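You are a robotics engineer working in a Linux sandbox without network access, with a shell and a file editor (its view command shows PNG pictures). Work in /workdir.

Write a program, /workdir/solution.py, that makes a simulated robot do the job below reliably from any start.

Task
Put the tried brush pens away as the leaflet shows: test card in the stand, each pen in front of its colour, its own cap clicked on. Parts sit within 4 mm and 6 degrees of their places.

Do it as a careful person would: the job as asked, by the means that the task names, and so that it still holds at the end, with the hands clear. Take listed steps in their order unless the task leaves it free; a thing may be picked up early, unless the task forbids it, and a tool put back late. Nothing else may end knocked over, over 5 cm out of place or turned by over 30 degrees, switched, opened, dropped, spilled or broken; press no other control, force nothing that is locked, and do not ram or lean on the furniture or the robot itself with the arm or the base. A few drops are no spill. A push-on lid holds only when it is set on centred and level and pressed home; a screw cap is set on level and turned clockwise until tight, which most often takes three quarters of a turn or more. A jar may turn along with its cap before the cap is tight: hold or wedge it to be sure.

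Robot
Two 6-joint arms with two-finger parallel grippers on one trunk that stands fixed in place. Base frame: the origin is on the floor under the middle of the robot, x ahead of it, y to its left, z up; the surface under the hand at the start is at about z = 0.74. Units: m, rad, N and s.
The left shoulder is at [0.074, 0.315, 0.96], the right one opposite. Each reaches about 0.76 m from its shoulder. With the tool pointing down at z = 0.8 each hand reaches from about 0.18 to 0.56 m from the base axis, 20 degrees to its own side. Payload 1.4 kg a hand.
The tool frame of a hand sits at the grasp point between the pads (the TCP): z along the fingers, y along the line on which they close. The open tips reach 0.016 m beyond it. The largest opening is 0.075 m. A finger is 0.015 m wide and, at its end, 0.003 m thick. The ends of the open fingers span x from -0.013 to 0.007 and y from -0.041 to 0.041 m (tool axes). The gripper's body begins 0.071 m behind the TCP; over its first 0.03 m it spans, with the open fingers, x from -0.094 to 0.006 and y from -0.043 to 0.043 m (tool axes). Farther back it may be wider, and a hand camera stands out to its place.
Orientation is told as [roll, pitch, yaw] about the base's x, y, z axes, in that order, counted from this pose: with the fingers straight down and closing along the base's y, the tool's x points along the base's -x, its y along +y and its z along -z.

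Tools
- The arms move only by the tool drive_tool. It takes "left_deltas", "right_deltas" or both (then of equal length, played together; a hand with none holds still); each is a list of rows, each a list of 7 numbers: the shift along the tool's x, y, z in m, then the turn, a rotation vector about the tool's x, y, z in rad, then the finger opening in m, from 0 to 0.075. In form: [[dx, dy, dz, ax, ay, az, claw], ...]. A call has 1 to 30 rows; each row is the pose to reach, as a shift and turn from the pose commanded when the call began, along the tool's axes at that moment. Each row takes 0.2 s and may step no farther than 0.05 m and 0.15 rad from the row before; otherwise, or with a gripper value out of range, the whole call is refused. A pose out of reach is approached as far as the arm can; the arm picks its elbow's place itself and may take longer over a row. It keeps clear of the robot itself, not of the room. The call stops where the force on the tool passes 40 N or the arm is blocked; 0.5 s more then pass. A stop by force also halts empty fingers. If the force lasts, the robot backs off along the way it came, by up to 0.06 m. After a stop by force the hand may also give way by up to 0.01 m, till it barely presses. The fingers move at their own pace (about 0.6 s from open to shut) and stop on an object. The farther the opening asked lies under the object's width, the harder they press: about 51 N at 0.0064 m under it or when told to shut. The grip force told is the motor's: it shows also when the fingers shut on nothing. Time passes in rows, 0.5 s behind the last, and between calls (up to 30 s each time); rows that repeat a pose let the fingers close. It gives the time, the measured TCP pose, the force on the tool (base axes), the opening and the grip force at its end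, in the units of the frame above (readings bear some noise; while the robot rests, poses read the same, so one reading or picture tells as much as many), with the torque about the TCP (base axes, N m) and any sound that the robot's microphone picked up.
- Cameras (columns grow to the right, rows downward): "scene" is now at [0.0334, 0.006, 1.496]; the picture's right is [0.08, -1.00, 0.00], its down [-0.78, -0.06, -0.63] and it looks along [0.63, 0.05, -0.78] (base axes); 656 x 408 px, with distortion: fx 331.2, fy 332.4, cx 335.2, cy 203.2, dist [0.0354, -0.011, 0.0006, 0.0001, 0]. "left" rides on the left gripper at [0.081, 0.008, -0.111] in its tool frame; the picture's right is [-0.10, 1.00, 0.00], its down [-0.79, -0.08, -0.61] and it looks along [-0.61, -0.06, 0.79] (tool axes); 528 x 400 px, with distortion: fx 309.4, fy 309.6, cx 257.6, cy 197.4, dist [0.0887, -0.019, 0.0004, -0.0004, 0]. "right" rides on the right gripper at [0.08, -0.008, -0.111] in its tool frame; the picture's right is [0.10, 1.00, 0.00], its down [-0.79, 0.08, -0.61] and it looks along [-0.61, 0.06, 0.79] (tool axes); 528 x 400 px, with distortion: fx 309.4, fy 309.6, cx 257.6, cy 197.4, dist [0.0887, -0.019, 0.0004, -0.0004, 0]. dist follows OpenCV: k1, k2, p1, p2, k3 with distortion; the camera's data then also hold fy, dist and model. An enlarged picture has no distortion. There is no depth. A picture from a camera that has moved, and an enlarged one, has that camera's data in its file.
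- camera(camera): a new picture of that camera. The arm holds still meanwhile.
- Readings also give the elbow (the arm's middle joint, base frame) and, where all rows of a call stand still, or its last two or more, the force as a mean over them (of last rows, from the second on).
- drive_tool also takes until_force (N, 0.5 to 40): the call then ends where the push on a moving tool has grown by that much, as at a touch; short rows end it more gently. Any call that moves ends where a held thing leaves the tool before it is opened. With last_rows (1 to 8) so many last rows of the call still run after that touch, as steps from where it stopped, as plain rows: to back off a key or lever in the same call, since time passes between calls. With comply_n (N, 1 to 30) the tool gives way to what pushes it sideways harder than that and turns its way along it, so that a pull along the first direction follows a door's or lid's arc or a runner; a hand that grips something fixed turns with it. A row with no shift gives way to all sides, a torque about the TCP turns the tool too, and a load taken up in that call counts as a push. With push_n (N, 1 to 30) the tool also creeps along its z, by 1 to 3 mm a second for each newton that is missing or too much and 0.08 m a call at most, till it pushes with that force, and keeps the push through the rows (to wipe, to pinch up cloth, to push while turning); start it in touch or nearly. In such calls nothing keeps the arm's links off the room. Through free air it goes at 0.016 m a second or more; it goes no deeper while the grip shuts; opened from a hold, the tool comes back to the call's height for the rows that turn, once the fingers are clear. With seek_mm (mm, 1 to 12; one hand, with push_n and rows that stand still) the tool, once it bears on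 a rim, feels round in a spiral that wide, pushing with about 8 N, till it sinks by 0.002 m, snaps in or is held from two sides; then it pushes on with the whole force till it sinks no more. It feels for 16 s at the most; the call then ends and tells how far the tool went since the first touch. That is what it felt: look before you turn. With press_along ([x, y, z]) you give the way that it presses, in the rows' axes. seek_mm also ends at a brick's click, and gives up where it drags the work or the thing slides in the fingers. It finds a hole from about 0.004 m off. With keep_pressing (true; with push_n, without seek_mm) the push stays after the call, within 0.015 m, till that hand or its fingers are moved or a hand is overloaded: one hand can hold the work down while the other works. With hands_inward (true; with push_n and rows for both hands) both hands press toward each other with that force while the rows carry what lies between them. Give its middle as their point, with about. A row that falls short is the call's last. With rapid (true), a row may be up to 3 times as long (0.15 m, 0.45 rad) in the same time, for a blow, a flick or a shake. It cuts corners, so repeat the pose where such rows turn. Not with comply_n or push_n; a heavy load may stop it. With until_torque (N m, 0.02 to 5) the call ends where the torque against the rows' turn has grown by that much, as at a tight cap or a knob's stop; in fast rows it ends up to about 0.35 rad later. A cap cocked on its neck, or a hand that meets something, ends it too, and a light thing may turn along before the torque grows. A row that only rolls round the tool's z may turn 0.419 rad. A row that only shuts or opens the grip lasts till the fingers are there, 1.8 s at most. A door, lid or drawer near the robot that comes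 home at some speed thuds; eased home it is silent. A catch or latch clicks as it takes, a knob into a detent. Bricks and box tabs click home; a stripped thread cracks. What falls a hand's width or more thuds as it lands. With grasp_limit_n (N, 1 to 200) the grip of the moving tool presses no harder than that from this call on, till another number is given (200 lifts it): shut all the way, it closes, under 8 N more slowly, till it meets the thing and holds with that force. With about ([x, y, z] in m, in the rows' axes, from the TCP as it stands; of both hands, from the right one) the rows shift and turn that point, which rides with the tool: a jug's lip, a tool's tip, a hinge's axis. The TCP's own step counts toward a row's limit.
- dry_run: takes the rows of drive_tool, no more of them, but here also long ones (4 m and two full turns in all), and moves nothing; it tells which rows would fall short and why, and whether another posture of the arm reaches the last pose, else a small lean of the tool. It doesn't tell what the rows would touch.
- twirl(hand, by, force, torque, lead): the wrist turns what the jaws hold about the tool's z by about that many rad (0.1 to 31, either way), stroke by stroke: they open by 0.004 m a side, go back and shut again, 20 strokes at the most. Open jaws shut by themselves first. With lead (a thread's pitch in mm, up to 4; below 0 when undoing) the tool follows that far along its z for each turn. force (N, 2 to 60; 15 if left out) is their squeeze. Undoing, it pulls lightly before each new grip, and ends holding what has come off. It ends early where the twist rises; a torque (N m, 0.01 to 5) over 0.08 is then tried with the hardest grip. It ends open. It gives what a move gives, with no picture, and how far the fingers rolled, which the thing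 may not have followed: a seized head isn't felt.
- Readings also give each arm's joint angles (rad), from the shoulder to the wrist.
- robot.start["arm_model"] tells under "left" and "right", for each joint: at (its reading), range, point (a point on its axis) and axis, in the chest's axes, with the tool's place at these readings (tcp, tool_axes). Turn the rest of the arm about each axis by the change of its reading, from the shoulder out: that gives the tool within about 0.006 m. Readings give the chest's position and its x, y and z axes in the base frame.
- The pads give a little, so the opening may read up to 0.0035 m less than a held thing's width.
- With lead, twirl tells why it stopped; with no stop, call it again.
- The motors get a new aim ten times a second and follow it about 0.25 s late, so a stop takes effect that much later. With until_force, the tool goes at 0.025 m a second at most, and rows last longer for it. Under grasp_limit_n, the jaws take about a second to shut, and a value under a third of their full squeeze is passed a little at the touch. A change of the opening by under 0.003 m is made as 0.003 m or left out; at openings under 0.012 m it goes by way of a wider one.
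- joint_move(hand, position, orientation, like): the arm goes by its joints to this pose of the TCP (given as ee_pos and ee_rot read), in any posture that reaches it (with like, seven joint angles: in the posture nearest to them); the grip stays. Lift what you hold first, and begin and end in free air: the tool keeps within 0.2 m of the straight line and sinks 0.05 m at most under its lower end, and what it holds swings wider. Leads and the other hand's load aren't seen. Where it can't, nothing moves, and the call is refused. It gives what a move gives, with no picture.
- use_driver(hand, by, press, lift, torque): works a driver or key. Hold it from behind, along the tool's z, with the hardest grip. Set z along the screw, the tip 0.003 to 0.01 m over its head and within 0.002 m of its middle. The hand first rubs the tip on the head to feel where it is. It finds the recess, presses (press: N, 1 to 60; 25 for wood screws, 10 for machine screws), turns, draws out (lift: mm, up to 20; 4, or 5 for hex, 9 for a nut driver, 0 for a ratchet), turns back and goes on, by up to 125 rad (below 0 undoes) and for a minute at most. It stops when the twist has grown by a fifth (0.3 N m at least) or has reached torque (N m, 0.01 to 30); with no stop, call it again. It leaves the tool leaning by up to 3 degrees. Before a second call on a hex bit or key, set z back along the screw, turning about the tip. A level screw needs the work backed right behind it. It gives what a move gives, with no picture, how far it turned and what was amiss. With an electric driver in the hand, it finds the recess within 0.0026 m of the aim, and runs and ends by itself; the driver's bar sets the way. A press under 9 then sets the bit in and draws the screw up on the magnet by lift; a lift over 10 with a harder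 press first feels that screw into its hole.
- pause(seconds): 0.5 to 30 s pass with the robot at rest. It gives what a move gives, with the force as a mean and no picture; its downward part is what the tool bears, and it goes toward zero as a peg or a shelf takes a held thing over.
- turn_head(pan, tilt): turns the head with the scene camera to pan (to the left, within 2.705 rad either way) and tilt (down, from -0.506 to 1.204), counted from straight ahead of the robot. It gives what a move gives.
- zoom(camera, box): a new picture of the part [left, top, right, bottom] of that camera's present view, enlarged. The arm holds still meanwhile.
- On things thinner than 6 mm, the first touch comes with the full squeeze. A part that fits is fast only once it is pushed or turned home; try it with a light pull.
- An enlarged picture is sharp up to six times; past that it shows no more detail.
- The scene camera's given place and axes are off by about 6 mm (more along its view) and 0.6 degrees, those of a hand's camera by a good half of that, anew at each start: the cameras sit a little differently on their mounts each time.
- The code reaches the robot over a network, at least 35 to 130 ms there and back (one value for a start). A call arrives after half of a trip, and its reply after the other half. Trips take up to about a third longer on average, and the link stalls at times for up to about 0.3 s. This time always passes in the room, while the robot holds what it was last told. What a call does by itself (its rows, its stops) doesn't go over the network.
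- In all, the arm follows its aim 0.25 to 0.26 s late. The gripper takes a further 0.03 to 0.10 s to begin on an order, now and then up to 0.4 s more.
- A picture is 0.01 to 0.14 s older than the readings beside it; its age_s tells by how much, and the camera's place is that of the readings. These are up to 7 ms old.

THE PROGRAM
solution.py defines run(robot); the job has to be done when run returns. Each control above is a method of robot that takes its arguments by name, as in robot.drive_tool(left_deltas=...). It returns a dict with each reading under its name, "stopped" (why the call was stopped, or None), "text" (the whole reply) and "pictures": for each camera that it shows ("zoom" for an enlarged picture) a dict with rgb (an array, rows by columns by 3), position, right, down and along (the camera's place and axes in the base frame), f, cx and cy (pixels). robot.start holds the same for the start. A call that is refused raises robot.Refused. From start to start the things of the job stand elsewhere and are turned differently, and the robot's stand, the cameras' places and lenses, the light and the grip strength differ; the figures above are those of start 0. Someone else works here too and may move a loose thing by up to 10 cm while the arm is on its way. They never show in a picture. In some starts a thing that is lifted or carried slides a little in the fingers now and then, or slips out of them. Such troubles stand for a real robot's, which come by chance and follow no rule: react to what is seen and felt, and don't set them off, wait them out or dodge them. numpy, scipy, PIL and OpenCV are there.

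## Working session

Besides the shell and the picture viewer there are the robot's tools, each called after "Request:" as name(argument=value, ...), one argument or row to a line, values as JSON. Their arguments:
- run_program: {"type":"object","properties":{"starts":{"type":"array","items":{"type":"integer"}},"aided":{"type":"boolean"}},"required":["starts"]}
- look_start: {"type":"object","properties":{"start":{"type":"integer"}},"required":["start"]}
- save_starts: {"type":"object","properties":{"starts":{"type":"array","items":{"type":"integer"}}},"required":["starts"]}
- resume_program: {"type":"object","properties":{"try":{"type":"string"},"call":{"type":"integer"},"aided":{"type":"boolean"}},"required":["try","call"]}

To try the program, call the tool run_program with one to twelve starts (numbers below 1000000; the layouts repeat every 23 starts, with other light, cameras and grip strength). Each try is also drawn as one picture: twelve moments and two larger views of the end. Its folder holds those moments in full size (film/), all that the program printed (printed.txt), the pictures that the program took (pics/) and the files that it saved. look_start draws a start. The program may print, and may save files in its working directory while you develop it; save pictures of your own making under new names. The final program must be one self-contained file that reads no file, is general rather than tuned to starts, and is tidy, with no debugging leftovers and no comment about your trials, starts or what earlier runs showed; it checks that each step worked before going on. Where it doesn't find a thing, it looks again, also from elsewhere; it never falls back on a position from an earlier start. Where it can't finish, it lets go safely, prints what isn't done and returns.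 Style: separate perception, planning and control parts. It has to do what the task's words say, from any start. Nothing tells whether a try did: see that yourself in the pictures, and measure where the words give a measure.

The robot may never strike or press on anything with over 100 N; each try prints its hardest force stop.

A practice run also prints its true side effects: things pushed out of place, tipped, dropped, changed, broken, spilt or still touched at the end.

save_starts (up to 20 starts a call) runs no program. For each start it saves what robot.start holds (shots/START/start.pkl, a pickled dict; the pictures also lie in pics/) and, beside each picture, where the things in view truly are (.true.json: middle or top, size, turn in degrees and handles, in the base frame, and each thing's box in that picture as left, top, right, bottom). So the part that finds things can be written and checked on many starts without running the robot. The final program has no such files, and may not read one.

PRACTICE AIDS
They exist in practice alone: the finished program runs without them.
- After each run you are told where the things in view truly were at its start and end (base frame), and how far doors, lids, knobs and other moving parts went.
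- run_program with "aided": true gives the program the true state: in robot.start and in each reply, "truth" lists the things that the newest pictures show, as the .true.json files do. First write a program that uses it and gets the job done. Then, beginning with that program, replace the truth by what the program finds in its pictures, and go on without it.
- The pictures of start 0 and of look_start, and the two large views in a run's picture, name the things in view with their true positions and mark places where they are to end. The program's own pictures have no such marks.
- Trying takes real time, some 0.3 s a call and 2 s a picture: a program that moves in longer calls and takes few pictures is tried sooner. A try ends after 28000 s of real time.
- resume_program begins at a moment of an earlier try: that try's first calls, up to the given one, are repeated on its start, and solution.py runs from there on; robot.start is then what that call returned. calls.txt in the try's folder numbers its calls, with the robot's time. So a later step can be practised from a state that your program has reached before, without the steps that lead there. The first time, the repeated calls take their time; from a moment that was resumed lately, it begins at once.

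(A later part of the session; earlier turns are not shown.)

```bash
cd /workdir && cat parts/25_things.py
```

```text
# ---- pens, caps and the card
#
# A pen's frame lies at its butt and a cap's at its mouth, with z up as they end in the stand.
# The card's lies in the middle of its lower edge, with z up and x out of its back.

class Cylinder:
    """A pen or a cap: a coloured body, maybe with a thinner point on it."""

    def __init__(self, name, radius, body, length):
        self.name, self.radius, self.body, self.length = name, radius, body, length
        self.width, self.samples = 2 * radius, int(body / 0.002)
        self.middle = np.array([0.0, 0.0, body / 2])
        self.corners = box_corners([-radius, -radius, 0], [radius, radius, length])
        self.shape = rod([0, 0, 0], [0, 0, body], radius)
        if length > body:
            self.shape += rod([0, 0, body], [0, 0, length], 0.004)

    def bearings(self, frames, view):
        """The axis, the way across it and the way toward the eye that is square to it."""
        axis = frames[..., :3, 2]
        toward = unit(across(view.eye - frames[..., :3, 3], axis))
        return axis, np.cross(axis, toward), toward

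    def probes(self, frames, view):
        """Points that should show the colour, and points just outside that should not."""
        axis, side, _ = (v[:, None] for v in self.bearings(frames, view))
        base, r = frames[:, None, :3, 3], self.radius
        along = np.linspace(0.004, self.body - 0.004, 8)[:, None]
        inner = [base + along * axis + share * r * side for share in (-0.65, 0.0, 0.65)]
        outer = [base + along * axis + share * r * side for share in (-1.4, 1.4)]
        for end, sign in ((base, -1), (base + self.body * axis, 1)):
            sight = unit(view.eye - end)
            onward, bulge = sign * unit(across(axis, sight)), r * abs(dot(axis, sight))[..., None]
            shares = np.array([-0.35, -0.12, 0.12, 0.35])[:, None]
            inner.append(end + (bulge - 0.002) * onward + shares * r * side)
            outer.append(end + (bulge + 0.0025) * onward + shares * r * side)
        return np.concatenate(inner, 1), np.concatenate(outer, 1)

    def outline(self, frame, view):
        """The body's outline as the view shows it, in the form that fit_outline takes."""
        axis, side, toward = self.bearings(frame, view)
        line = frame[:3, 3] + np.linspace(0.003, self.body - 0.003, self.samples)[:, None] * axis
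        lean = self.radius / norm(across(view.eye - line[0], axis))
        points = [line + self.radius * (sign * math.sqrt(max(0, 1 - lean ** 2)) * side + lean * toward)
                  for sign in (-1, 1)]
        onward, inside = [p + 1e-4 * axis for p in points], [line, line]
        angles = np.linspace(-1.1, 1.1, 11)[:, None]
        for end, sign in ((frame[:3, 3], -1), (frame[:3, 3] + self.body * axis, 1)):
            bulge = -np.sign(dot(view.eye - end, sign * axis)) * toward
            for target, turned in ((points, angles), (onward, angles + 0.01)):
                target.append(end + (self.radius - 0.0003) * (np.cos(turned) * bulge + np.sin(turned) * side))
            inside.append(np.tile(end - sign * 0.01 * axis, (len(angles), 1)))
        points = np.vstack(points)
        return points, np.vstack(onward), np.vstack(inside), np.ones(len(points), bool)

    def marking(self, frame, view, colour):
        """How well the white marks and the point show where this way round has them."""
        _, side, toward = self.bearings(frame, view)

        def seen(low, high, depth):
            heights = np.linspace(low, high, 16)[:, None, None] * frame[:3, 2]
            angles = np.linspace(-0.6, 0.6, 5)[:, None]
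            points = frame[:3, 3] + heights + depth * (np.cos(angles) * toward + np.sin(angles) * side)
            rgb = view.sample(view.project(points))
            shown = view.shows(points.reshape(-1, 3)).reshape(points.shape[:2])
            paleness = rgb.min(-1) / np.maximum(rgb.max(-1), 0.01)
            return paleness * shown, view.sample(view.project(points), view.tint(colour)) * shown

        if self.length == self.body:
            ring = np.median(seen(0.001, 0.012, self.radius)[0], axis=1)
            return ring[3:12].max() - max(ring[:5].min(), ring[9:].min())
        return (seen(0.06, 0.09, self.radius)[0].mean()
                + seen(self.length - 0.013, self.length - 0.004, 0.001)[1].mean())

    def shows_seated(self, frame, view, colour):
        """Whether its colour shows where it stands clear of the stand and of the card's squares."""
        _, side, toward = self.bearings(frame, view)
        low, high, least = (0.035, 0.09, 0.2) if self.length > self.body else (0.011, 0.019, 0.5)
        heights = np.linspace(low, high, 16)
        angles = np.linspace(-0.7, 0.7, 5)[:, None]
        points = place(frame, np.outer(heights, UP))[:, None] + self.radius * (
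            np.cos(angles) * toward + np.sin(angles) * side)
        return view.sample(view.project(points), view.filled(colour, frame[:3, 3])).mean() > least

    def reversed(self, frame):
        return frame @ pose(about(0, math.pi), [0, 0, self.body])


class Card:
    """The test card, known by its six squares of colour."""

    name = "card"
    width = CARD_THICKNESS
    SQUARE = np.array([[0, 0.016, 0.0154], [0, -0.016, 0.0174], [0, -0.0154, -0.0154], [0, 0.0154, -0.0174]])
    middle = np.array([0.0, 0.0, CARD_HEIGHT / 2])
    corners = box_corners([-width / 2, -CARD_LENGTH / 2, 0], [width / 2, CARD_LENGTH / 2, CARD_HEIGHT])
    shape = block(corners[0], corners[-1], 0.01)
    squares = HOLES + [-width / 2, 0, 0.0826]

    def __init__(self):
        starts, ends = self.SQUARE, np.roll(self.SQUARE, 1, 0)
        line = (starts + np.linspace(0.13, 0.87, 5)[:, None, None] * (ends - starts)).reshape(-1, 3)
        onward = line + 0.01 * np.tile(ends - starts, (5, 1))
        self.edges, (self.inner, self.outer) = (
            [(self.squares[:, None] + points).reshape(-1, 3) for points in group]
            for group in ((line, onward, 0.9 * line), (0.65 * starts, 0.65 * (starts + ends))))

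    def probes(self, frames, view):
        return place(frames, self.inner), place(frames, self.outer)

    def outline(self, frame, view):
        facing = dot(unit(view.eye - place(frame, self.middle)), -frame[:3, 0]) > 0.15
        return [place(frame, points) for points in self.edges] + [np.full(len(self.edges[0]), facing)]

    def colours(self, frame, view):
        """The squares' colours from left to right; None unless each shows once."""
        pixels = view.project(place(frame, self.inner)).reshape(6, 4, 2)
        shares = np.array([view.sample(pixels, view.tint(name)).mean(1) for name in COLOURS])
        names = [list(COLOURS)[i] for i in shares.argmax(0)]
        return names if len(set(names)) == 6 and shares.max(0).min() > 0.3 else None


PEN = Cylinder("pen", 0.007, 0.0955, 0.132)
CAP = Cylinder("cap", 0.0075, 0.045, 0.045)
CARD = Card()


def likeness(views, kind, colour, frames):
    """How well a part at each frame fills its colour in the views; 1 at best."""
    total = 0.0
    for view in views:
        image = view.tint(colour) if kind is CARD else view.filled(colour, place(frames[0], kind.middle))
        inner, outer = (view.sample(view.project(points), image).mean(1) for points in kind.probes(frames, view))
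        total = total + inner - outer
    return total / len(views)


class Guess:
    """A part's pose, with its spread in shift and turn about the axes of a pivot frame."""

    def __init__(self, frame, pivot, shift, turn):
        self.frame, self.pivot = frame, pivot
        self.spread = np.r_[np.broadcast_to(shift, 3), np.broadcast_to(turn, 3)]

    def moved(self, x):
        return self.pivot @ nudge(x) @ inverse(self.pivot) @ self.frame


def search(views, kind, colour, guess, random):
    """The move from a guess that makes a part fill its colour best."""
    mean, covariance = np.zeros(6), np.eye(6) * 1.5
    for _ in range(7):
        x = np.vstack([mean, random.multivariate_normal(mean, covariance, 700)])
        score = likeness(views, kind, colour, guess.moved(x * guess.spread)) - 0.008 * dot(x, x)
        best = x[np.argsort(-score)[:40]]
        mean, covariance = best[:10].mean(0), 1.3 * np.cov(best.T) + 1e-4 * np.eye(6)
    return mean * guess.spread


def measure(views, kind, colour, guess, random=None):
    """A part's pose from its edges in some views, and the Fit.

    Each view may be off sideways by its slack, and may show the part a little thicker or
    thinner than it is. With `random`, a wide search comes first.
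    """
    spread = np.r_[guess.spread, np.ravel([[view.slack, view.slack, 0.00015] for view in views])]
    start = np.zeros(len(spread))
    if random is not None:
        start[:6] = search(views, kind, colour, guess, random)

    def outline(x, view):
        *aside, swell = x[6:].reshape(-1, 3)[views.index(view)]
        points, onward, inside, wanted = kind.outline(shifted(guess.moved(x[:6]), view.frame[:3, :2] @ aside), view)
        outward = swell * unit(points - inside)
        return points + outward, onward + outward, inside, wanted

    fit = fit_outline(views, outline, edges_of(colour), spread, (0.004, 0.003, 0.002, 0.001), 0.0001, start)
    return guess.moved(fit.x[:6]), fit


def right_way_round(views, kind, colour, frame):
    """A cylinder's frame or its reverse, as its marks tell, and how plainly they tell."""
    lead = sum(kind.marking(frame, view, colour) - kind.marking(kind.reversed(frame), view, colour)
               for view in views)
    return (frame if lead > 0 else kind.reversed(frame)), abs(lead)


def find_cylinders(view, kind, colour, screen):
    """Blobs that may be such a part on the table, best first: for each its likeness and
    its rough frames, lying and (for a cap) standing."""
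    centre = view.at_height(view.size / 2, TABLE_Z)
    scale = view.pixels_per_metre(centre)
    mask = cv2.morphologyEx((view.filled(colour, centre) > 0.5).astype(np.uint8), cv2.MORPH_OPEN,
                            np.ones((int(0.003 * scale) + 1,) * 2))
    _, _, stats, centres = cv2.connectedComponentsWithStats(mask)
    lying = [(about(2, yaw)[:, 0], TABLE_Z + 0.014) for yaw in np.arange(24) * math.pi / 24]
    postures = [lying] if kind is PEN else [lying, [(UP, BOARD_Z + kind.body / 2)]]
    found = []
    for area, centre in zip(stats[1:, 4] / scale ** 2, centres[1:]):
        spot = view.at_height(centre, TABLE_Z + 0.015)
        if 0.15 < area / (kind.width * kind.body) < 1.9 and not screen.hides(view.eye, spot[None])[0]:
            best = []
            for ways in postures:
                frames = np.array([upright_on(axis, view.at_height(centre, z) - share * kind.body * axis)
                                   for axis, z in ways for share in np.linspace(0.2, 0.8, 13)])
                scores = likeness([view], kind, colour, frames)
                best.append((scores.max(), frames[scores.argmax()]))
            best.sort(key=lambda item: -item[0])
            found.append((best[0][0], [frame for _, frame in best]))
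    return sorted(found, key=lambda item: -item[0])


def resting_guess(kind, frame, shift):
    """A guess for a part that rests on something: loose sideways, firm in height and tilt."""
    tilt = 0.02 if abs(frame[2, 2]) > 0.9 else 0.12 if kind is CAP else 0.04
    return Guess(frame, pose(position=place(frame, kind.middle)), [shift, shift, 0.004], [tilt, tilt, 0.15])


def card_guess(frame):
    """A guess for the card as it stands in its rest."""
    return Guess(frame, frame, [0.005, 0.005, 0.0005], [0.003, 0.02, 0.05])


def pin_down(views, kind, colour, frames, random):
    """The pose of a resting cylinder from its rough frames, and how well it fits (2 at best)."""
    results = []
    for frame in frames:
        if kind is CAP and frame[2, 2] > 0.9:
            frame = upright_on(UP, frame[:3, 3])
        frame, fit = measure(views, kind, colour, resting_guess(kind, frame, 0.005), random)
        seeing = [view for view in views if view.shows(place(frame, [kind.middle]))[0]]
        if seeing:
            if abs(frame[2, 2]) < 0.9:
                frame = right_way_round(seeing, kind, colour, frame)[0]
            results.append((frame, fit.support + likeness(seeing, kind, colour, frame[None])[0]))
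    return max(results, key=lambda result: result[1], default=(None, 0.0))


# ---- the things that stand about; their frames lie on the floor under their middles

BOARD_Z, CARD_REST_Z = 0.748, 0.746


def match_upright(view, image, points, weights, low, high, step):
    """The frame (x, y and yaw between low and high) at which weighted points of a thing
    gather most from an image, and how much."""
    low, high = np.array(low, float), np.array(high, float)
    steps = np.array([step, step, step / norm(points[:, :2]).max()])
    scale = view.pixels_per_metre(np.r_[(low + high)[:2] / 2, TABLE_Z])

    def ranked(places, share):
        blurred = cv2.GaussianBlur(image, (0, 0), max(0.4 * share * step * scale, 0.8))
        frames = pose(about(2, places[:, 2]), places * [1, 1, 0])
        scores = np.concatenate([view.sample(view.project(place(some, points)), blurred) @ weights
                                 for some in np.array_split(frames, 1 + len(frames) // 2000)])
        return places[np.argsort(-scores)], scores.max()

    def grid(low, high, share):
        return np.array(list(itertools.product(*map(np.arange, low, high + 1e-9, share * steps))))

    places, results = ranked(grid(low, high, 1), 1)[0], []
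    for _ in range(5):
        best, places = places[0], places[abs((places - places[0]) / steps).max(1) > 1.5]
        for share in (1 / 3, 1 / 9):
            finer, score = ranked(grid(best - 4 * share * steps, best + 4 * share * steps, share), share)
            best = finer[0]
        results.append((pose(about(2, best[2]), best * [1, 1, 0]), score))
    return max(results, key=lambda result: result[1])


def weighted(inner, outer):
    return np.vstack([inner, outer]), np.r_[np.full(len(inner), 1 / len(inner)), np.full(len(outer), -1 / len(outer))]


def rectangle(half_x, half_y, z):
    corners = np.array([[-half_x, -half_y, z], [half_x, -half_y, z], [half_x, half_y, z], [-half_x, half_y, z]])
    return np.vstack([np.linspace(a, b, 8, endpoint=False) for a, b in zip(corners, np.roll(corners, 1, 0))])


class Board:
    """A wooden board of a known size, with fittings on it."""

    def __init__(self, half_x, half_y, z, fittings):
        self.corners = box_corners([-half_x, -half_y, TABLE_Z], [half_x, half_y, z])
        self.shape = sum(fittings, block(self.corners[0], self.corners[-1], 0.01))
        inner = np.vstack([rectangle(half_x - 0.004, half_y - 0.004, z), rectangle(half_x / 2, half_y / 2, z)[::2]])
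        self.pattern = weighted(inner, rectangle(half_x + 0.005, half_y + 0.005, z - 0.003))

    def find(self, view, near, reach):
        """Its frame within reach of a point, and its likeness."""
        image = np.maximum(view.tint("wood"), 0.5 * view.tint("any"))
        return match_upright(view, image, *self.pattern, [*near[:2] - reach, -1.6], [*near[:2] + reach, 1.6], 0.012)


PEN_REST = Board(0.045, 0.125, 0.745, [block([x - 0.006, -0.125, TABLE_Z], [x + 0.006, 0.125, 0.759], 0.008)
                                       for x in (-0.033, 0.033)])
PEG_BOARD = Board(0.045, 0.07, BOARD_Z, [rod([x, y, TABLE_Z], [x, y, 0.76], 0.0045)
                                         for x in (-0.025, 0.025) for y in (-0.05, 0.0, 0.05)])
CARD_REST = block([-0.027, -0.06, -0.006], [0.023, 0.06, 0.016])


def in_rest(card_frame):
    return card_frame[2, 3] < CARD_REST_Z + 0.003


def find_card(view, low, high):
    """The rough frame of the card standing in its rest, and its likeness."""
    raised = pose(position=[0, 0, CARD_REST_Z])
    points, weights = weighted(place(raised, CARD.inner), place(raised, CARD.outer))
    frame, score = match_upright(view, view.tint("any"), points, weights, [*low, -1.1], [*high, 1.1], 0.008)
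    return frame @ raised, score


def on_leaflet(y, z):
    """Points on the leaflet's leaning face."""
    y, z = np.broadcast_arrays(y, z)
    return np.stack([0.72 * (z - 0.873), y, z], -1).reshape(-1, 3)


LEAFLET_CORNERS = on_leaflet([[-0.215], [0.215]], [TABLE_Z, 1.01])
LEAFLET = Shape(hull(np.vstack([LEAFLET_CORNERS - [0.008, 0, 0], LEAFLET_CORNERS * [0, 1, 1] + [0.11, 0, 0]])),
                np.vstack([chain_of_balls(LEAFLET_CORNERS[a], LEAFLET_CORNERS[b], 0.005, 0.03)
                           for a, b in ((0, 1), (1, 3), (3, 2))]))


def find_leaflet(view, stand):
    """The frame of the leaflet behind the stand, from the lines between its pictures."""
    grey = view.rgb.mean(-1)
    size = 2 * int(0.003 * view.pixels_per_metre(stand[:3, 3])) + 1
    lines = np.minimum(1 - grey / cv2.morphologyEx(grey, cv2.MORPH_CLOSE, np.ones((size, size))), 0.1)
    columns, rows = np.array([[-0.206], [-0.069], [0.069], [0.206]]), np.array([[0.74], [0.75], [0.854]])
    inner, *outer = (np.vstack([on_leaflet(columns + aside, np.linspace(0.765, 0.945, 20)),
                                on_leaflet(np.linspace(-0.2, 0.2, 16), rows + aside)])
                     for aside in (0.0, -0.005, 0.005))
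    x, y = stand[:2, 3]
    return match_upright(view, lines, *weighted(inner, np.vstack(outer)),
                         [x + 0.13, y - 0.12, -0.3], [x + 0.33, y + 0.24, 0.3], 0.006)
```

```bash
cd /workdir && cat parts/20_vision.py
```

```text
# =============================================================================
# Perception
# =============================================================================

# Hue, half the range of hues (degrees) and least saturation.
COLOURS = {"red": (0, 13, 0.50), "orange": (24, 9, 0.68), "yellow": (50, 14, 0.57),
           "green": (120, 42, 0.38), "blue": (226, 14, 0.45), "purple": (278, 32, 0.38)}
WOOD = (38, 17, 0.32)


def project_with_lens(lens, points):
    """Pixels of points, given in the camera's frame, in its plain picture."""
    xy = points[..., :2] / np.maximum(points[..., 2:], 1e-3)
    r2 = np.minimum(dot(xy, xy), 2.0)[..., None]
    xy = xy * (1 + lens["dist"][0] * r2 + lens["dist"][1] * r2 ** 2)
    return xy * [lens["f"], lens["fy"]] + [lens["cx"], lens["cy"]]


class View:
    """An enlarged, white-balanced picture, with its camera's pose in the world.

    The screen is the shape of what is known to stand in the way, and the slack is how far
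    the camera's pose may be off sideways.
    """

    def __init__(self, picture, frame, white=(1.0, 1.0, 1.0), screen=Shape(), camera="scene"):
        self.f = picture["f"]
        self.centre = np.array([picture["cx"], picture["cy"]])
        self.rgb = cv2.GaussianBlur(picture["rgb"].astype(np.float32), (0, 0), 0.8) / np.float32(white) / 255
        self.size = np.array(self.rgb.shape[1::-1])
        self.frame = frame
        self.screen = screen
        self.camera = camera
        self.slack = 0.002 if camera == "scene" else 0.001
        self.tints = {}

    @property
    def eye(self):
        return self.frame[:3, 3]

    def local(self, points):
        return (points - self.eye) @ self.frame[:3, :3]

    def project(self, points):
        local = self.local(points)
        return local[..., :2] / np.maximum(local[..., 2:], 1e-3) * self.f + self.centre

    def pixels_per_metre(self, points):
        return self.f / np.maximum(self.local(points)[..., 2], 1e-3)

    def ray(self, pixels):
        xy = (np.asarray(pixels) - self.centre) / self.f
        return unit(np.concatenate([xy, np.ones(xy.shape[:-1] + (1,))], -1) @ self.frame[:3, :3].T)

    def at_height(self, pixels, z):
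        ray = self.ray(pixels)
        return self.eye + ray * ((z - self.eye[2]) / ray[..., 2:])

    def holds(self, pixels, border=2.0):
        return ((pixels > border) & (pixels < self.size - 1 - border)).all(-1)

    def shows(self, points, margin=0.001):
        """Which points lie in the picture and not behind the screen."""
        return (self.holds(self.project(points)) & (self.local(points)[:, 2] > 0.02)
                & ~self.screen.hides(self.eye, points, margin))

    def sample(self, pixels, image=None):
        """Values of the picture at an array (rows, columns, 2) of pixels."""
        pixels = np.asarray(pixels, np.float32)
        return cv2.remap(self.rgb if image is None else image, pixels[..., 0], pixels[..., 1],
                         cv2.INTER_LINEAR,
                         borderMode=cv2.BORDER_REPLICATE if image is None else cv2.BORDER_CONSTANT)

    def tint(self, colour):
        """How surely each pixel has a colour, "any" of them, or that of "wood"."""
        if colour == "any":
            return np.max([self.tint(name) for name in COLOURS], axis=0)
        if colour not in self.tints:
            middle, half, least = WOOD if colour == "wood" else COLOURS[colour]
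            hue, saturation, value = cv2.split(cv2.cvtColor(self.rgb, cv2.COLOR_RGB2HSV))
            off = abs((hue - middle + 180) % 360 - 180)
            self.tints[colour] = (np.clip((half - off) / 4 + 0.5, 0, 1) * np.clip(value / 0.04 - 1.5, 0, 1)
                                  * np.clip((saturation - least) / 0.08 + 0.5, 0, 1))
        return self.tints[colour]

    def filled(self, colour, point):
        """The tint with gaps closed that are as small as the white marks on a part at a point."""
        size = 2 * int(np.clip(0.0035 * self.pixels_per_metre(point), 1, 15)) + 1
        if (colour, size) not in self.tints:
            brush = cv2.getStructuringElement(cv2.MORPH_ELLIPSE, (size, size))
            self.tints[colour, size] = cv2.morphologyEx(self.tint(colour), cv2.MORPH_CLOSE, brush)
        return self.tints[colour, size]


def white_of(pictures):
    """A camera's colour cast, from the bright, pale parts of its pictures."""
    rgb = np.vstack([p["rgb"][::4, ::4].reshape(-1, 3) for p in pictures]).astype(float) + 1
    level = rgb.mean(1)
    usable = rgb[(level > np.percentile(level, 45)) & (rgb.max(1) < 250)]
    if len(usable) < 200:
        usable = rgb[level > np.percentile(level, 45)]
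    white = np.median(usable / usable.mean(1, keepdims=True), axis=0)
    return white * np.percentile(level, 75) / 200


# ---- fitting outlines to edges

def profiles(view, pixels, normals, reach, image=None):
    """The picture along each outward normal, every half pixel, and the offsets."""
    offsets = np.arange(-math.ceil(reach + 6), math.ceil(reach + 6) + 0.1, 0.5)
    return view.sample(pixels[:, None] + offsets[:, None] * normals[:, None], image), offsets


def colour_steps(rgb):
    steps = np.zeros(rgb.shape[:2])
    steps[:, 2:-2] = norm(rgb[:, 4:] - rgb[:, :-4])
    return steps


def peak_of(strength, offsets):
    """Where each row is greatest, between samples, and the index there."""
    index = np.clip(strength.argmax(1), 1, len(offsets) - 2)
    rows = np.arange(len(index))
    a, b, c = (strength[rows, index + k] for k in (-1, 0, 1))
    shift = np.clip((a - c) / np.minimum(2 * (a - 2 * b + c), -1e-9), -1, 1)
    return offsets[index] + shift * (offsets[1] - offsets[0]), index


def beside(values, index, shift):
    return values[np.arange(len(index)), np.clip(index + shift, 0, values.shape[1] - 1)]


def dark_edges(view, pixels, normals, reach):
    """The edges where something dark gives way to the stand's pale top."""
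    rgb, offsets = profiles(view, pixels, normals, reach.max())
    grey = rgb.mean(-1)
    rise = np.zeros_like(grey)
    rise[:, 2:-2] = grey[:, 4:] - grey[:, :-4]
    found, index = peak_of(rise * (abs(offsets) <= reach[:, None] + 0.5), offsets)
    inner, outer = beside(grey, index, -3), beside(rgb, index, 5)
    pale = (outer.min(1) > 0.6 * outer.max(1)) & (outer.mean(1) > 0.35)
    return found, pale & (inner < 0.87 * outer.mean(1)) & (abs(found) <= reach + 0.5)


def any_edges(view, pixels, normals, reach):
    """The strongest change of colour along each normal."""
    rgb, offsets = profiles(view, pixels, normals, reach.max())
    steps = colour_steps(rgb)
    found, index = peak_of(steps * (abs(offsets) <= reach[:, None] + 0.5), offsets)
    return found, (beside(steps, index, 0) > 0.04) & (abs(found) <= reach)


def edges_of(colour):
    """A finder of the edges where a colour ends."""

    def find(view, pixels, normals, reach):
        rgb, offsets = profiles(view, pixels, normals, reach.max())
        tint = profiles(view, pixels, normals, reach.max(), view.tint(colour))[0]
        sums = np.cumsum(tint, 1)
        fall = np.zeros_like(tint)
        fall[:, 8:-8] = (2 * sums[:, 8:-8] - sums[:, :-16] - sums[:, 16:]) / 8
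        nearness = np.clip(1 - 0.3 * (offsets / (reach[:, None] + 1.5)) ** 2, 0, 1)
        rough, index = peak_of(fall * nearness * (abs(offsets) <= reach[:, None] + 1.5), offsets)
        window = abs(offsets - rough[:, None] - 0.7) <= 2.3
        found = peak_of(colour_steps(rgb) * window, offsets)[0]
        return found, (beside(fall, index, 0) > 0.4) & (abs(found) <= reach + 1)

    return find


class Fit:
    """The result of fit_outline: parameters, their covariance, and the edges that agree."""

    def __init__(self, x, covariance, agree, sought):
        self.x, self.covariance, self.agree, self.sought = x, covariance, agree, sought

    @property
    def support(self):
        return sum(a.sum() for a in self.agree) / max(1, sum(s.sum() for s in self.sought))

    @property
    def count(self):
        return int(sum(a.sum() for a in self.agree))


def fit_outline(views, outline, find_edges, spread, reaches, noise=0.0002, start=0.0):
    """Fit parameters x, known to be zero within a spread, so that an outline meets edges.

    outline(x, view) gives points, a second point along the outline for each, one inside it,
    and which of them to seek. The search narrows through the reaches (in metres).
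    """
    spread = np.asarray(spread, float)
    x, prior = np.zeros(len(spread)) + start, np.diag(1 / spread ** 2)
    hessian, agree, sought = prior, [], []
    for reach in reaches:
        terms, sought = [], []
        for view in views:
            points, onward, inside, wanted = outline(x, view)
            pixels, scale = view.project(points), view.pixels_per_metre(points)
            normals = unit(view.project(onward) - pixels)[:, ::-1] * [1, -1]
            normals *= np.where(dot(normals, view.project(inside) - pixels) > 0, -1, 1)[:, None]
            wanted = wanted & view.shows(points)
            found, valid = np.zeros(len(points)), np.zeros(len(points), bool)
            if wanted.any():
                found[wanted], valid[wanted] = find_edges(
                    view, pixels[wanted], normals[wanted], np.clip(reach * scale[wanted], 1.5, 60))
            terms.append((view, normals, dot(pixels, normals) + found, valid, scale))
            sought.append(wanted)

        def misses(at):
            return np.concatenate([(dot(view.project(outline(at, view)[0]), normals) - edge) / scale
                                   for view, normals, edge, _, scale in terms])

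        valid = np.concatenate([term[3] for term in terms])
        sigma = noise + 0.35 / np.concatenate([term[4] for term in terms])
        miss = misses(x)
        steps = np.diag(np.minimum(spread, 1e-3) * 0.02)
        slopes = np.stack([(misses(x + step) - miss) / step.sum() for step in steps], 1)
        change = np.zeros(len(x))
        for tolerance in (reach, reach / 2, reach / 4, reach / 6):
            weight = valid / (1 + ((miss + slopes @ change) / np.maximum(tolerance, 1.5 * sigma)) ** 2) ** 2
            weight = weight / (2 * sigma) ** 2
            hessian = prior + slopes.T @ (slopes * weight[:, None])
            change = -np.linalg.solve(hessian, prior @ x + slopes.T @ (weight * miss))
        x = x + change
        good = valid & (abs(miss + slopes @ change) < 2 * sigma)
        agree = np.split(good, np.cumsum([len(s) for s in sought])[:-1])
    return Fit(x, np.linalg.inv(hessian), agree, sought)


# ---- the stand

SLOT, BORDER = 6, 7


def stand_outline():
    """Edges on the stand's top: points, onward points, inside points, and to what each
    belongs (a hole's number, SLOT or BORDER)."""
    angles = np.linspace(0, 2 * math.pi, 20, endpoint=False)
    ring = np.c_[np.cos(angles), np.sin(angles), 0 * angles]
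    pieces = [(hole + HOLE_RADIUS * ring, ring, i) for i, hole in enumerate(HOLES)]
    for x, side, owner in ((SLOT_X - SLOT_WIDTH / 2, -1, SLOT), (SLOT_X + SLOT_WIDTH / 2, 1, SLOT),
                           (STAND_FRONT, -1, BORDER), (STAND_BACK, 1, BORDER)):
        pieces.append((np.linspace([x, -0.121, 0], [x, 0.121, 0], 30), [[side, 0, 0]] * 30, owner))
    for side in (-1, 1):
        y = side * STAND_LENGTH / 2
        pieces.append((np.linspace([-0.012, y, 0], [0.047, y, 0], 10), [[0, side, 0]] * 10, BORDER))
    points, outward = (np.vstack([piece[i] for piece in pieces]) for i in (0, 1))
    owners = np.concatenate([[owner] * len(piece) for piece, _, owner in pieces])
    return (points, points + 1e-4 * np.cross(UP, outward), points - 1e-3 * outward), owners


STAND_EDGES, STAND_OWNERS = stand_outline()


def find_holes(view, low, high):
    """The pixels of the six holes, left to right, sought between two corners; or None."""
    step = 0.001
    x, y = np.meshgrid(np.arange(low[0], high[0], step), np.arange(low[1], high[1], step), indexing="ij")
    ground = np.stack([x, y, np.full(x.shape, STAND_Z)], -1)
    grey = cv2.GaussianBlur(view.sample(view.project(ground)).mean(-1), (0, 0), 1.0)
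    around = cv2.morphologyEx(grey, cv2.MORPH_CLOSE, cv2.getStructuringElement(cv2.MORPH_ELLIPSE, (25, 25)))
    dark = cv2.morphologyEx((grey < 0.74 * around).astype(np.uint8), cv2.MORPH_OPEN, np.ones((5, 5)))
    _, _, stats, centres = cv2.connectedComponentsWithStats(dark)
    round_ones = ((stats[:, 4] > 50) & (stats[:, 2:4].max(1) < 25)
                  & (stats[:, 4] > 0.55 * stats[:, 2] * stats[:, 3]))
    spots = np.asarray(low) + step * centres[round_ones][:, ::-1]
    best, least = None, 0.005
    for first, last in itertools.permutations(spots, 2):
        span = first - last
        if 0.165 < span[1] < 0.265 and abs(span[0]) < 0.7 * span[1]:
            distances = norm(np.linspace(first, last, 6)[:, None] - spots)
            if distances.min(1).max() < least:
                best, least = spots[distances.argmin(1)], distances.min(1).max()
    return None if best is None else view.project(np.c_[best, np.full(6, STAND_Z)])


def register_on_stand(view, stand, shift, turn, reaches):
    """Correct a view's pose, known to a shift and a turn, by the stand's edges.

    The holes and the slot are sought first, then the border too. Returns the last fit.
    """
    given = view.frame

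    def outline(x, _):
        seen = given @ inverse(given @ nudge(x)) @ stand
        return [place(seen, points) for points in STAND_EDGES] + [wanted]

    spread = [shift] * 3 + [turn] * 3
    wanted = STAND_OWNERS != BORDER
    fit = fit_outline([view], outline, dark_edges, spread, reaches, noise=0.00005)
    wanted = np.ones_like(wanted)
    fit = fit_outline([view], outline, any_edges, spread, (0.0012, 0.0008), noise=0.00005, start=fit.x)
    view.frame = given @ nudge(fit.x)
    return fit


def register_near(view, stand, point, load):
    """Correct a view by what it shows of the stand beside a load; its slack then holds near a point."""
    screen, view.screen = view.screen, view.screen + load
    fit = register_on_stand(view, stand, 0.0015, 0.004, (0.003, 0.002, 0.0015))
    view.screen = screen
    sight = view.local(point)
    slopes = across(np.vstack([np.eye(3), np.cross(np.eye(3), sight)]), unit(sight))
    view.slack = 0.0002 + math.sqrt(np.trace(slopes.T @ fit.covariance @ slopes) / 2)


def follow_stand(view, stand):
    """The pose of the stand, which may have slid a little, from a view of known pose; or None."""
    def moved(x):
        return stand @ pose(about(2, x[2]), [x[0], x[1], 0.0])

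    def outline(x, _):
        return [place(moved(x), points) for points in STAND_EDGES] + [STAND_OWNERS != BORDER]

    fit = fit_outline([view], outline, dark_edges, [0.004, 0.004, 0.03], (0.005, 0.003, 0.002, 0.001), 0.00005)
    return moved(fit.x) if fit.count > 30 else None


def sight_stand(view, stand):
    """The pose of a roughly known camera from the whole stand, and its covariance; or None."""
    pixels = find_holes(view, stand[:2, 3] - [0.12, 0.22], stand[:2, 3] + [0.12, 0.22])
    if pixels is None:
        return None
    rough, spread = view.frame, np.array([0.012] * 3 + [0.06] * 3)

    def misses(x):
        view.frame = rough @ nudge(x * spread)
        return np.r_[(view.project(place(stand, HOLES)) - pixels).ravel(), x]

    view.frame = rough @ nudge(least_squares(misses, np.zeros(6)).x * spread)
    fit = register_on_stand(view, stand, 0.03, 0.15, (0.006, 0.004, 0.002, 0.0015))
    return (view.frame, fit.covariance) if fit.count > 170 else None


def locate_stand(view):
    """The stand's level pose in a view of the head camera, or None."""
    pixels = find_holes(view, (0.3, -0.5), (0.9, 0.5))
    if pixels is None:
        return None
    holes = view.at_height(pixels, STAND_Z)
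    along = holes[0] - holes[-1]
    return pose(about(2, math.atan2(-along[0], along[1])), holes.mean(0))


def calibrate(arm, sightings):
    """Fit an arm's errors to sightings: joint readings, camera pose and its covariance.

    Returns each sighting's remaining miss in standard deviations.
    """
    joints, frames, covariances = (np.array(part) for part in zip(*sightings))
    wobble = np.diag(np.array([0.0006] * 3 + [0.002] * 3) ** 2)
    whiten = np.linalg.inv(np.linalg.cholesky(covariances + wobble))

    def misses(x):
        arm.errors = Arm.USUAL_ERRORS + x * Arm.ERROR_SPREAD
        miss = gap(np.eye(4), inverse(frames) @ arm.camera(joints))
        return np.r_[(whiten @ miss[..., None]).ravel(), x]

    start = (arm.errors - Arm.USUAL_ERRORS) / Arm.ERROR_SPREAD
    x = least_squares(misses, start, max_nfev=15).x
    x = least_squares(misses, x, loss="soft_l1", f_scale=2.5, max_nfev=15).x
    return np.sqrt((misses(x)[:-len(x)].reshape(-1, 6) ** 2).mean(1))
```

```bash
cd /workdir && cat src/dev.py ed.py && sed -n 1,60p parts/00_base.py
```

```text
# ---- development only
import faulthandler, pickle, time, traceback, os
faulthandler.dump_traceback_later(WATCH, exit=True)
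np.set_printoptions(precision=4, suppress=True, linewidth=170)
LOG = dict(views=[], calls=[], n=0)
_call, _look = Rig.call, Rig.look
def call(self, control, **kw):
    LOG['n'] += 1
    t = time.time(); r = _call(self, control, **kw)
    LOG['calls'].append(dict(q={h.name: h.joints for h in self.hands.values()}, n=LOG['n'], control=control, kw=kw, real=time.time() - t, tag=LOG.get('tag'), r={k: v for k, v in r.items() if k != 'pictures'}))
    for x in r.get('truth') or []: LOG.setdefault('truth', {})[x['name']] = x
    if 'pictures' in r and 'zoom' in r['pictures']: LOG['pic'] = {k: v for k, v in r['pictures']['zoom'].items() if k != 'rgb'}
    return r
def look(self, camera, points, margin=0.01, screen=Shape()):
    v = _look(self, camera, points, margin, screen)
    LOG['views'].append(dict(n=LOG['n'], camera=camera, pic=LOG['pic'], frame=v.frame, white=self.whites[camera], screen=(v.screen.solids, v.screen.balls), tag=LOG.get('tag'),
                             joints={h.name: h.joints for h in self.hands.values()}, widths={h.name: h.width for h in self.hands.values()},
                             errors={h.name: h.arm.errors for h in self.hands.values()}, truth=self.reply.get('truth'), loads={h.name: (h.load.name, h.grip) for h in self.hands.values() if h.load}))
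    v.n = LOG['n']
    return v
Rig.call, Rig.look = call, look
def dump(): pickle.dump(LOG, open('log.pkl', 'wb'))
class _P(pickle.Pickler):
    def persistent_id(self, o):
        if isinstance(o, type) and globals().get(o.__name__) is o and o.__module__ == __name__: return o.__name__
        for k in ('PEN', 'CAP', 'CARD'):
            if o is globals().get(k, self): return k
class _U(pickle.Unpickler):
    def persistent_load(self, k): return globals()[k]
def save_state(job, name):
    robot = job.rig.robot; job.rig.robot = None
    with open('state_%s.pkl' % name, 'wb') as f: _P(f).dump((job, LOG['n']))
    job.rig.robot = robot
    note('state', name)
def load_state(robot, path):
    job, LOG['n'] = _U(open(path, 'rb')).load(); job.rig.robot = robot
    return job

def true_of(part): return LOG.get('truth', {}).get({'pen': '%s brush pen', 'cap': '%s pen cap', 'card': 'pen test card%.0s'}[part.kind.name] % part.colour)
def off(job, part, frame):
    x = true_of(part); st = LOG.get('truth', {}).get('pink pen stand')
    if not x or not st: return ''
    W = pose(np.eye(3), np.array(st['centre']) + [-0.0178, 0, 0.02]) @ inverse(job.stand)
    mid = CARD.middle if part.kind is CARD else np.array([0, 0, part.kind.length / 2])
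    return 'err%s tilt %.1f/%s' % (((place(W @ frame, mid) - x['centre']) * 1e3).round().astype(int), np.degrees(np.arccos(min(1, (W @ frame)[2, 2]))), x['tilt'])
def desc(H, part=None):
    p = pinched_at(H); t = inverse(H)
    if part.kind is CARD: return 'y%.0f z%.0f a%.1f f%+.0f' % (p[1] * 1e3, p[2] * 1e3, np.degrees(np.arctan2(t[1, 2], -t[2, 2])), t[0, 1])
    return 'phi%.0f s%.0f' % (np.degrees(np.arctan2(H[0, 2], H[2, 2])), place(inverse(H), PAD)[2] * 1e3)
NOTES = open('notes.txt', 'w')
def note(*a):
    t = [c['r']['time'] for c in LOG['calls'][-5:] if 'time' in c['r']]
    print('#%d %.0fs' % (LOG['n'], t[-1] if t else 0), *a, file=NOTES, flush=True)
def mm(v): return (np.asarray(v) * 1e3).round(1)

_send = Hand.send
def send(self, rows, **o):
    r = _send(self, rows, **o); LOG.setdefault('sends', []).append(dict(n=LOG['n'], hand=self.name, rows=np.array(rows), q=self.joints, goal=self.goal, o=o, known=self.command_known)); return r
Hand.send = send
def sub(f,a,b,n=1):
    f='/workdir/parts/'+f; s=open(f).read(); assert s.count(a)>=1,(f,a); open(f,'w').write(s.replace(a,b) if n==0 else s.replace(a,b,n))
def cut(f,a,b,new):
    f='/workdir/parts/'+f; s=open(f).read(); i=s.index(a); j=s.index(b,i+1) if b else len(s); open(f,'w').write(s[:i]+new+s[j:])
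"""Put the brush pens away: card into the stand, pens into their holes, caps on.

The file has five parts: geometry, perception, planning, control and the job.
The world frame is the base frame as the head camera sees it, levelled on the stand.
"""
import collections
import contextlib
import functools
import itertools
import math

import cv2
import numpy as np
from scipy.optimize import least_squares
from scipy.sparse.csgraph import dijkstra
from scipy.spatial import ConvexHull
from scipy.spatial.transform import Rotation

# =============================================================================
# Geometry: the parts, rigid motions and the arms
# =============================================================================

HANDS = ("left", "right")
UP = np.array([0.0, 0.0, 1.0])
TABLE_Z = 0.74
STAND_Z = 0.78

# The stand's frame lies on its top, in the middle of the row of holes.
HOLES = np.array([[0.0, 0.042 * (2.5 - i), 0.0] for i in range(6)])
HOLE_RADIUS, HOLE_DEPTH = 0.0073, 0.029
SLOT_X, SLOT_WIDTH, SLOT_DEPTH = 0.0457, 0.004, 0.029
STAND_FRONT, STAND_BACK, STAND_LENGTH = -0.0251, 0.0606, 0.276

CARD_LENGTH, CARD_HEIGHT, CARD_THICKNESS = 0.250, 0.124, 0.003


class Setback(Exception):
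    """A step did not work out; it may be tried again."""


TROUBLES = (Setback, ValueError, ArithmeticError)


def unit(v):
    v = np.asarray(v, float)
    return v / np.maximum(np.linalg.norm(v, axis=-1, keepdims=True), 1e-12)


def norm(v):
    return np.linalg.norm(v, axis=-1)


def dot(a, b):
    return (np.asarray(a) * np.asarray(b)).sum(-1)


def across(v, axis):
    """The part of v that is square to a unit axis."""
    return v - dot(v, axis)[..., None] * axis
```

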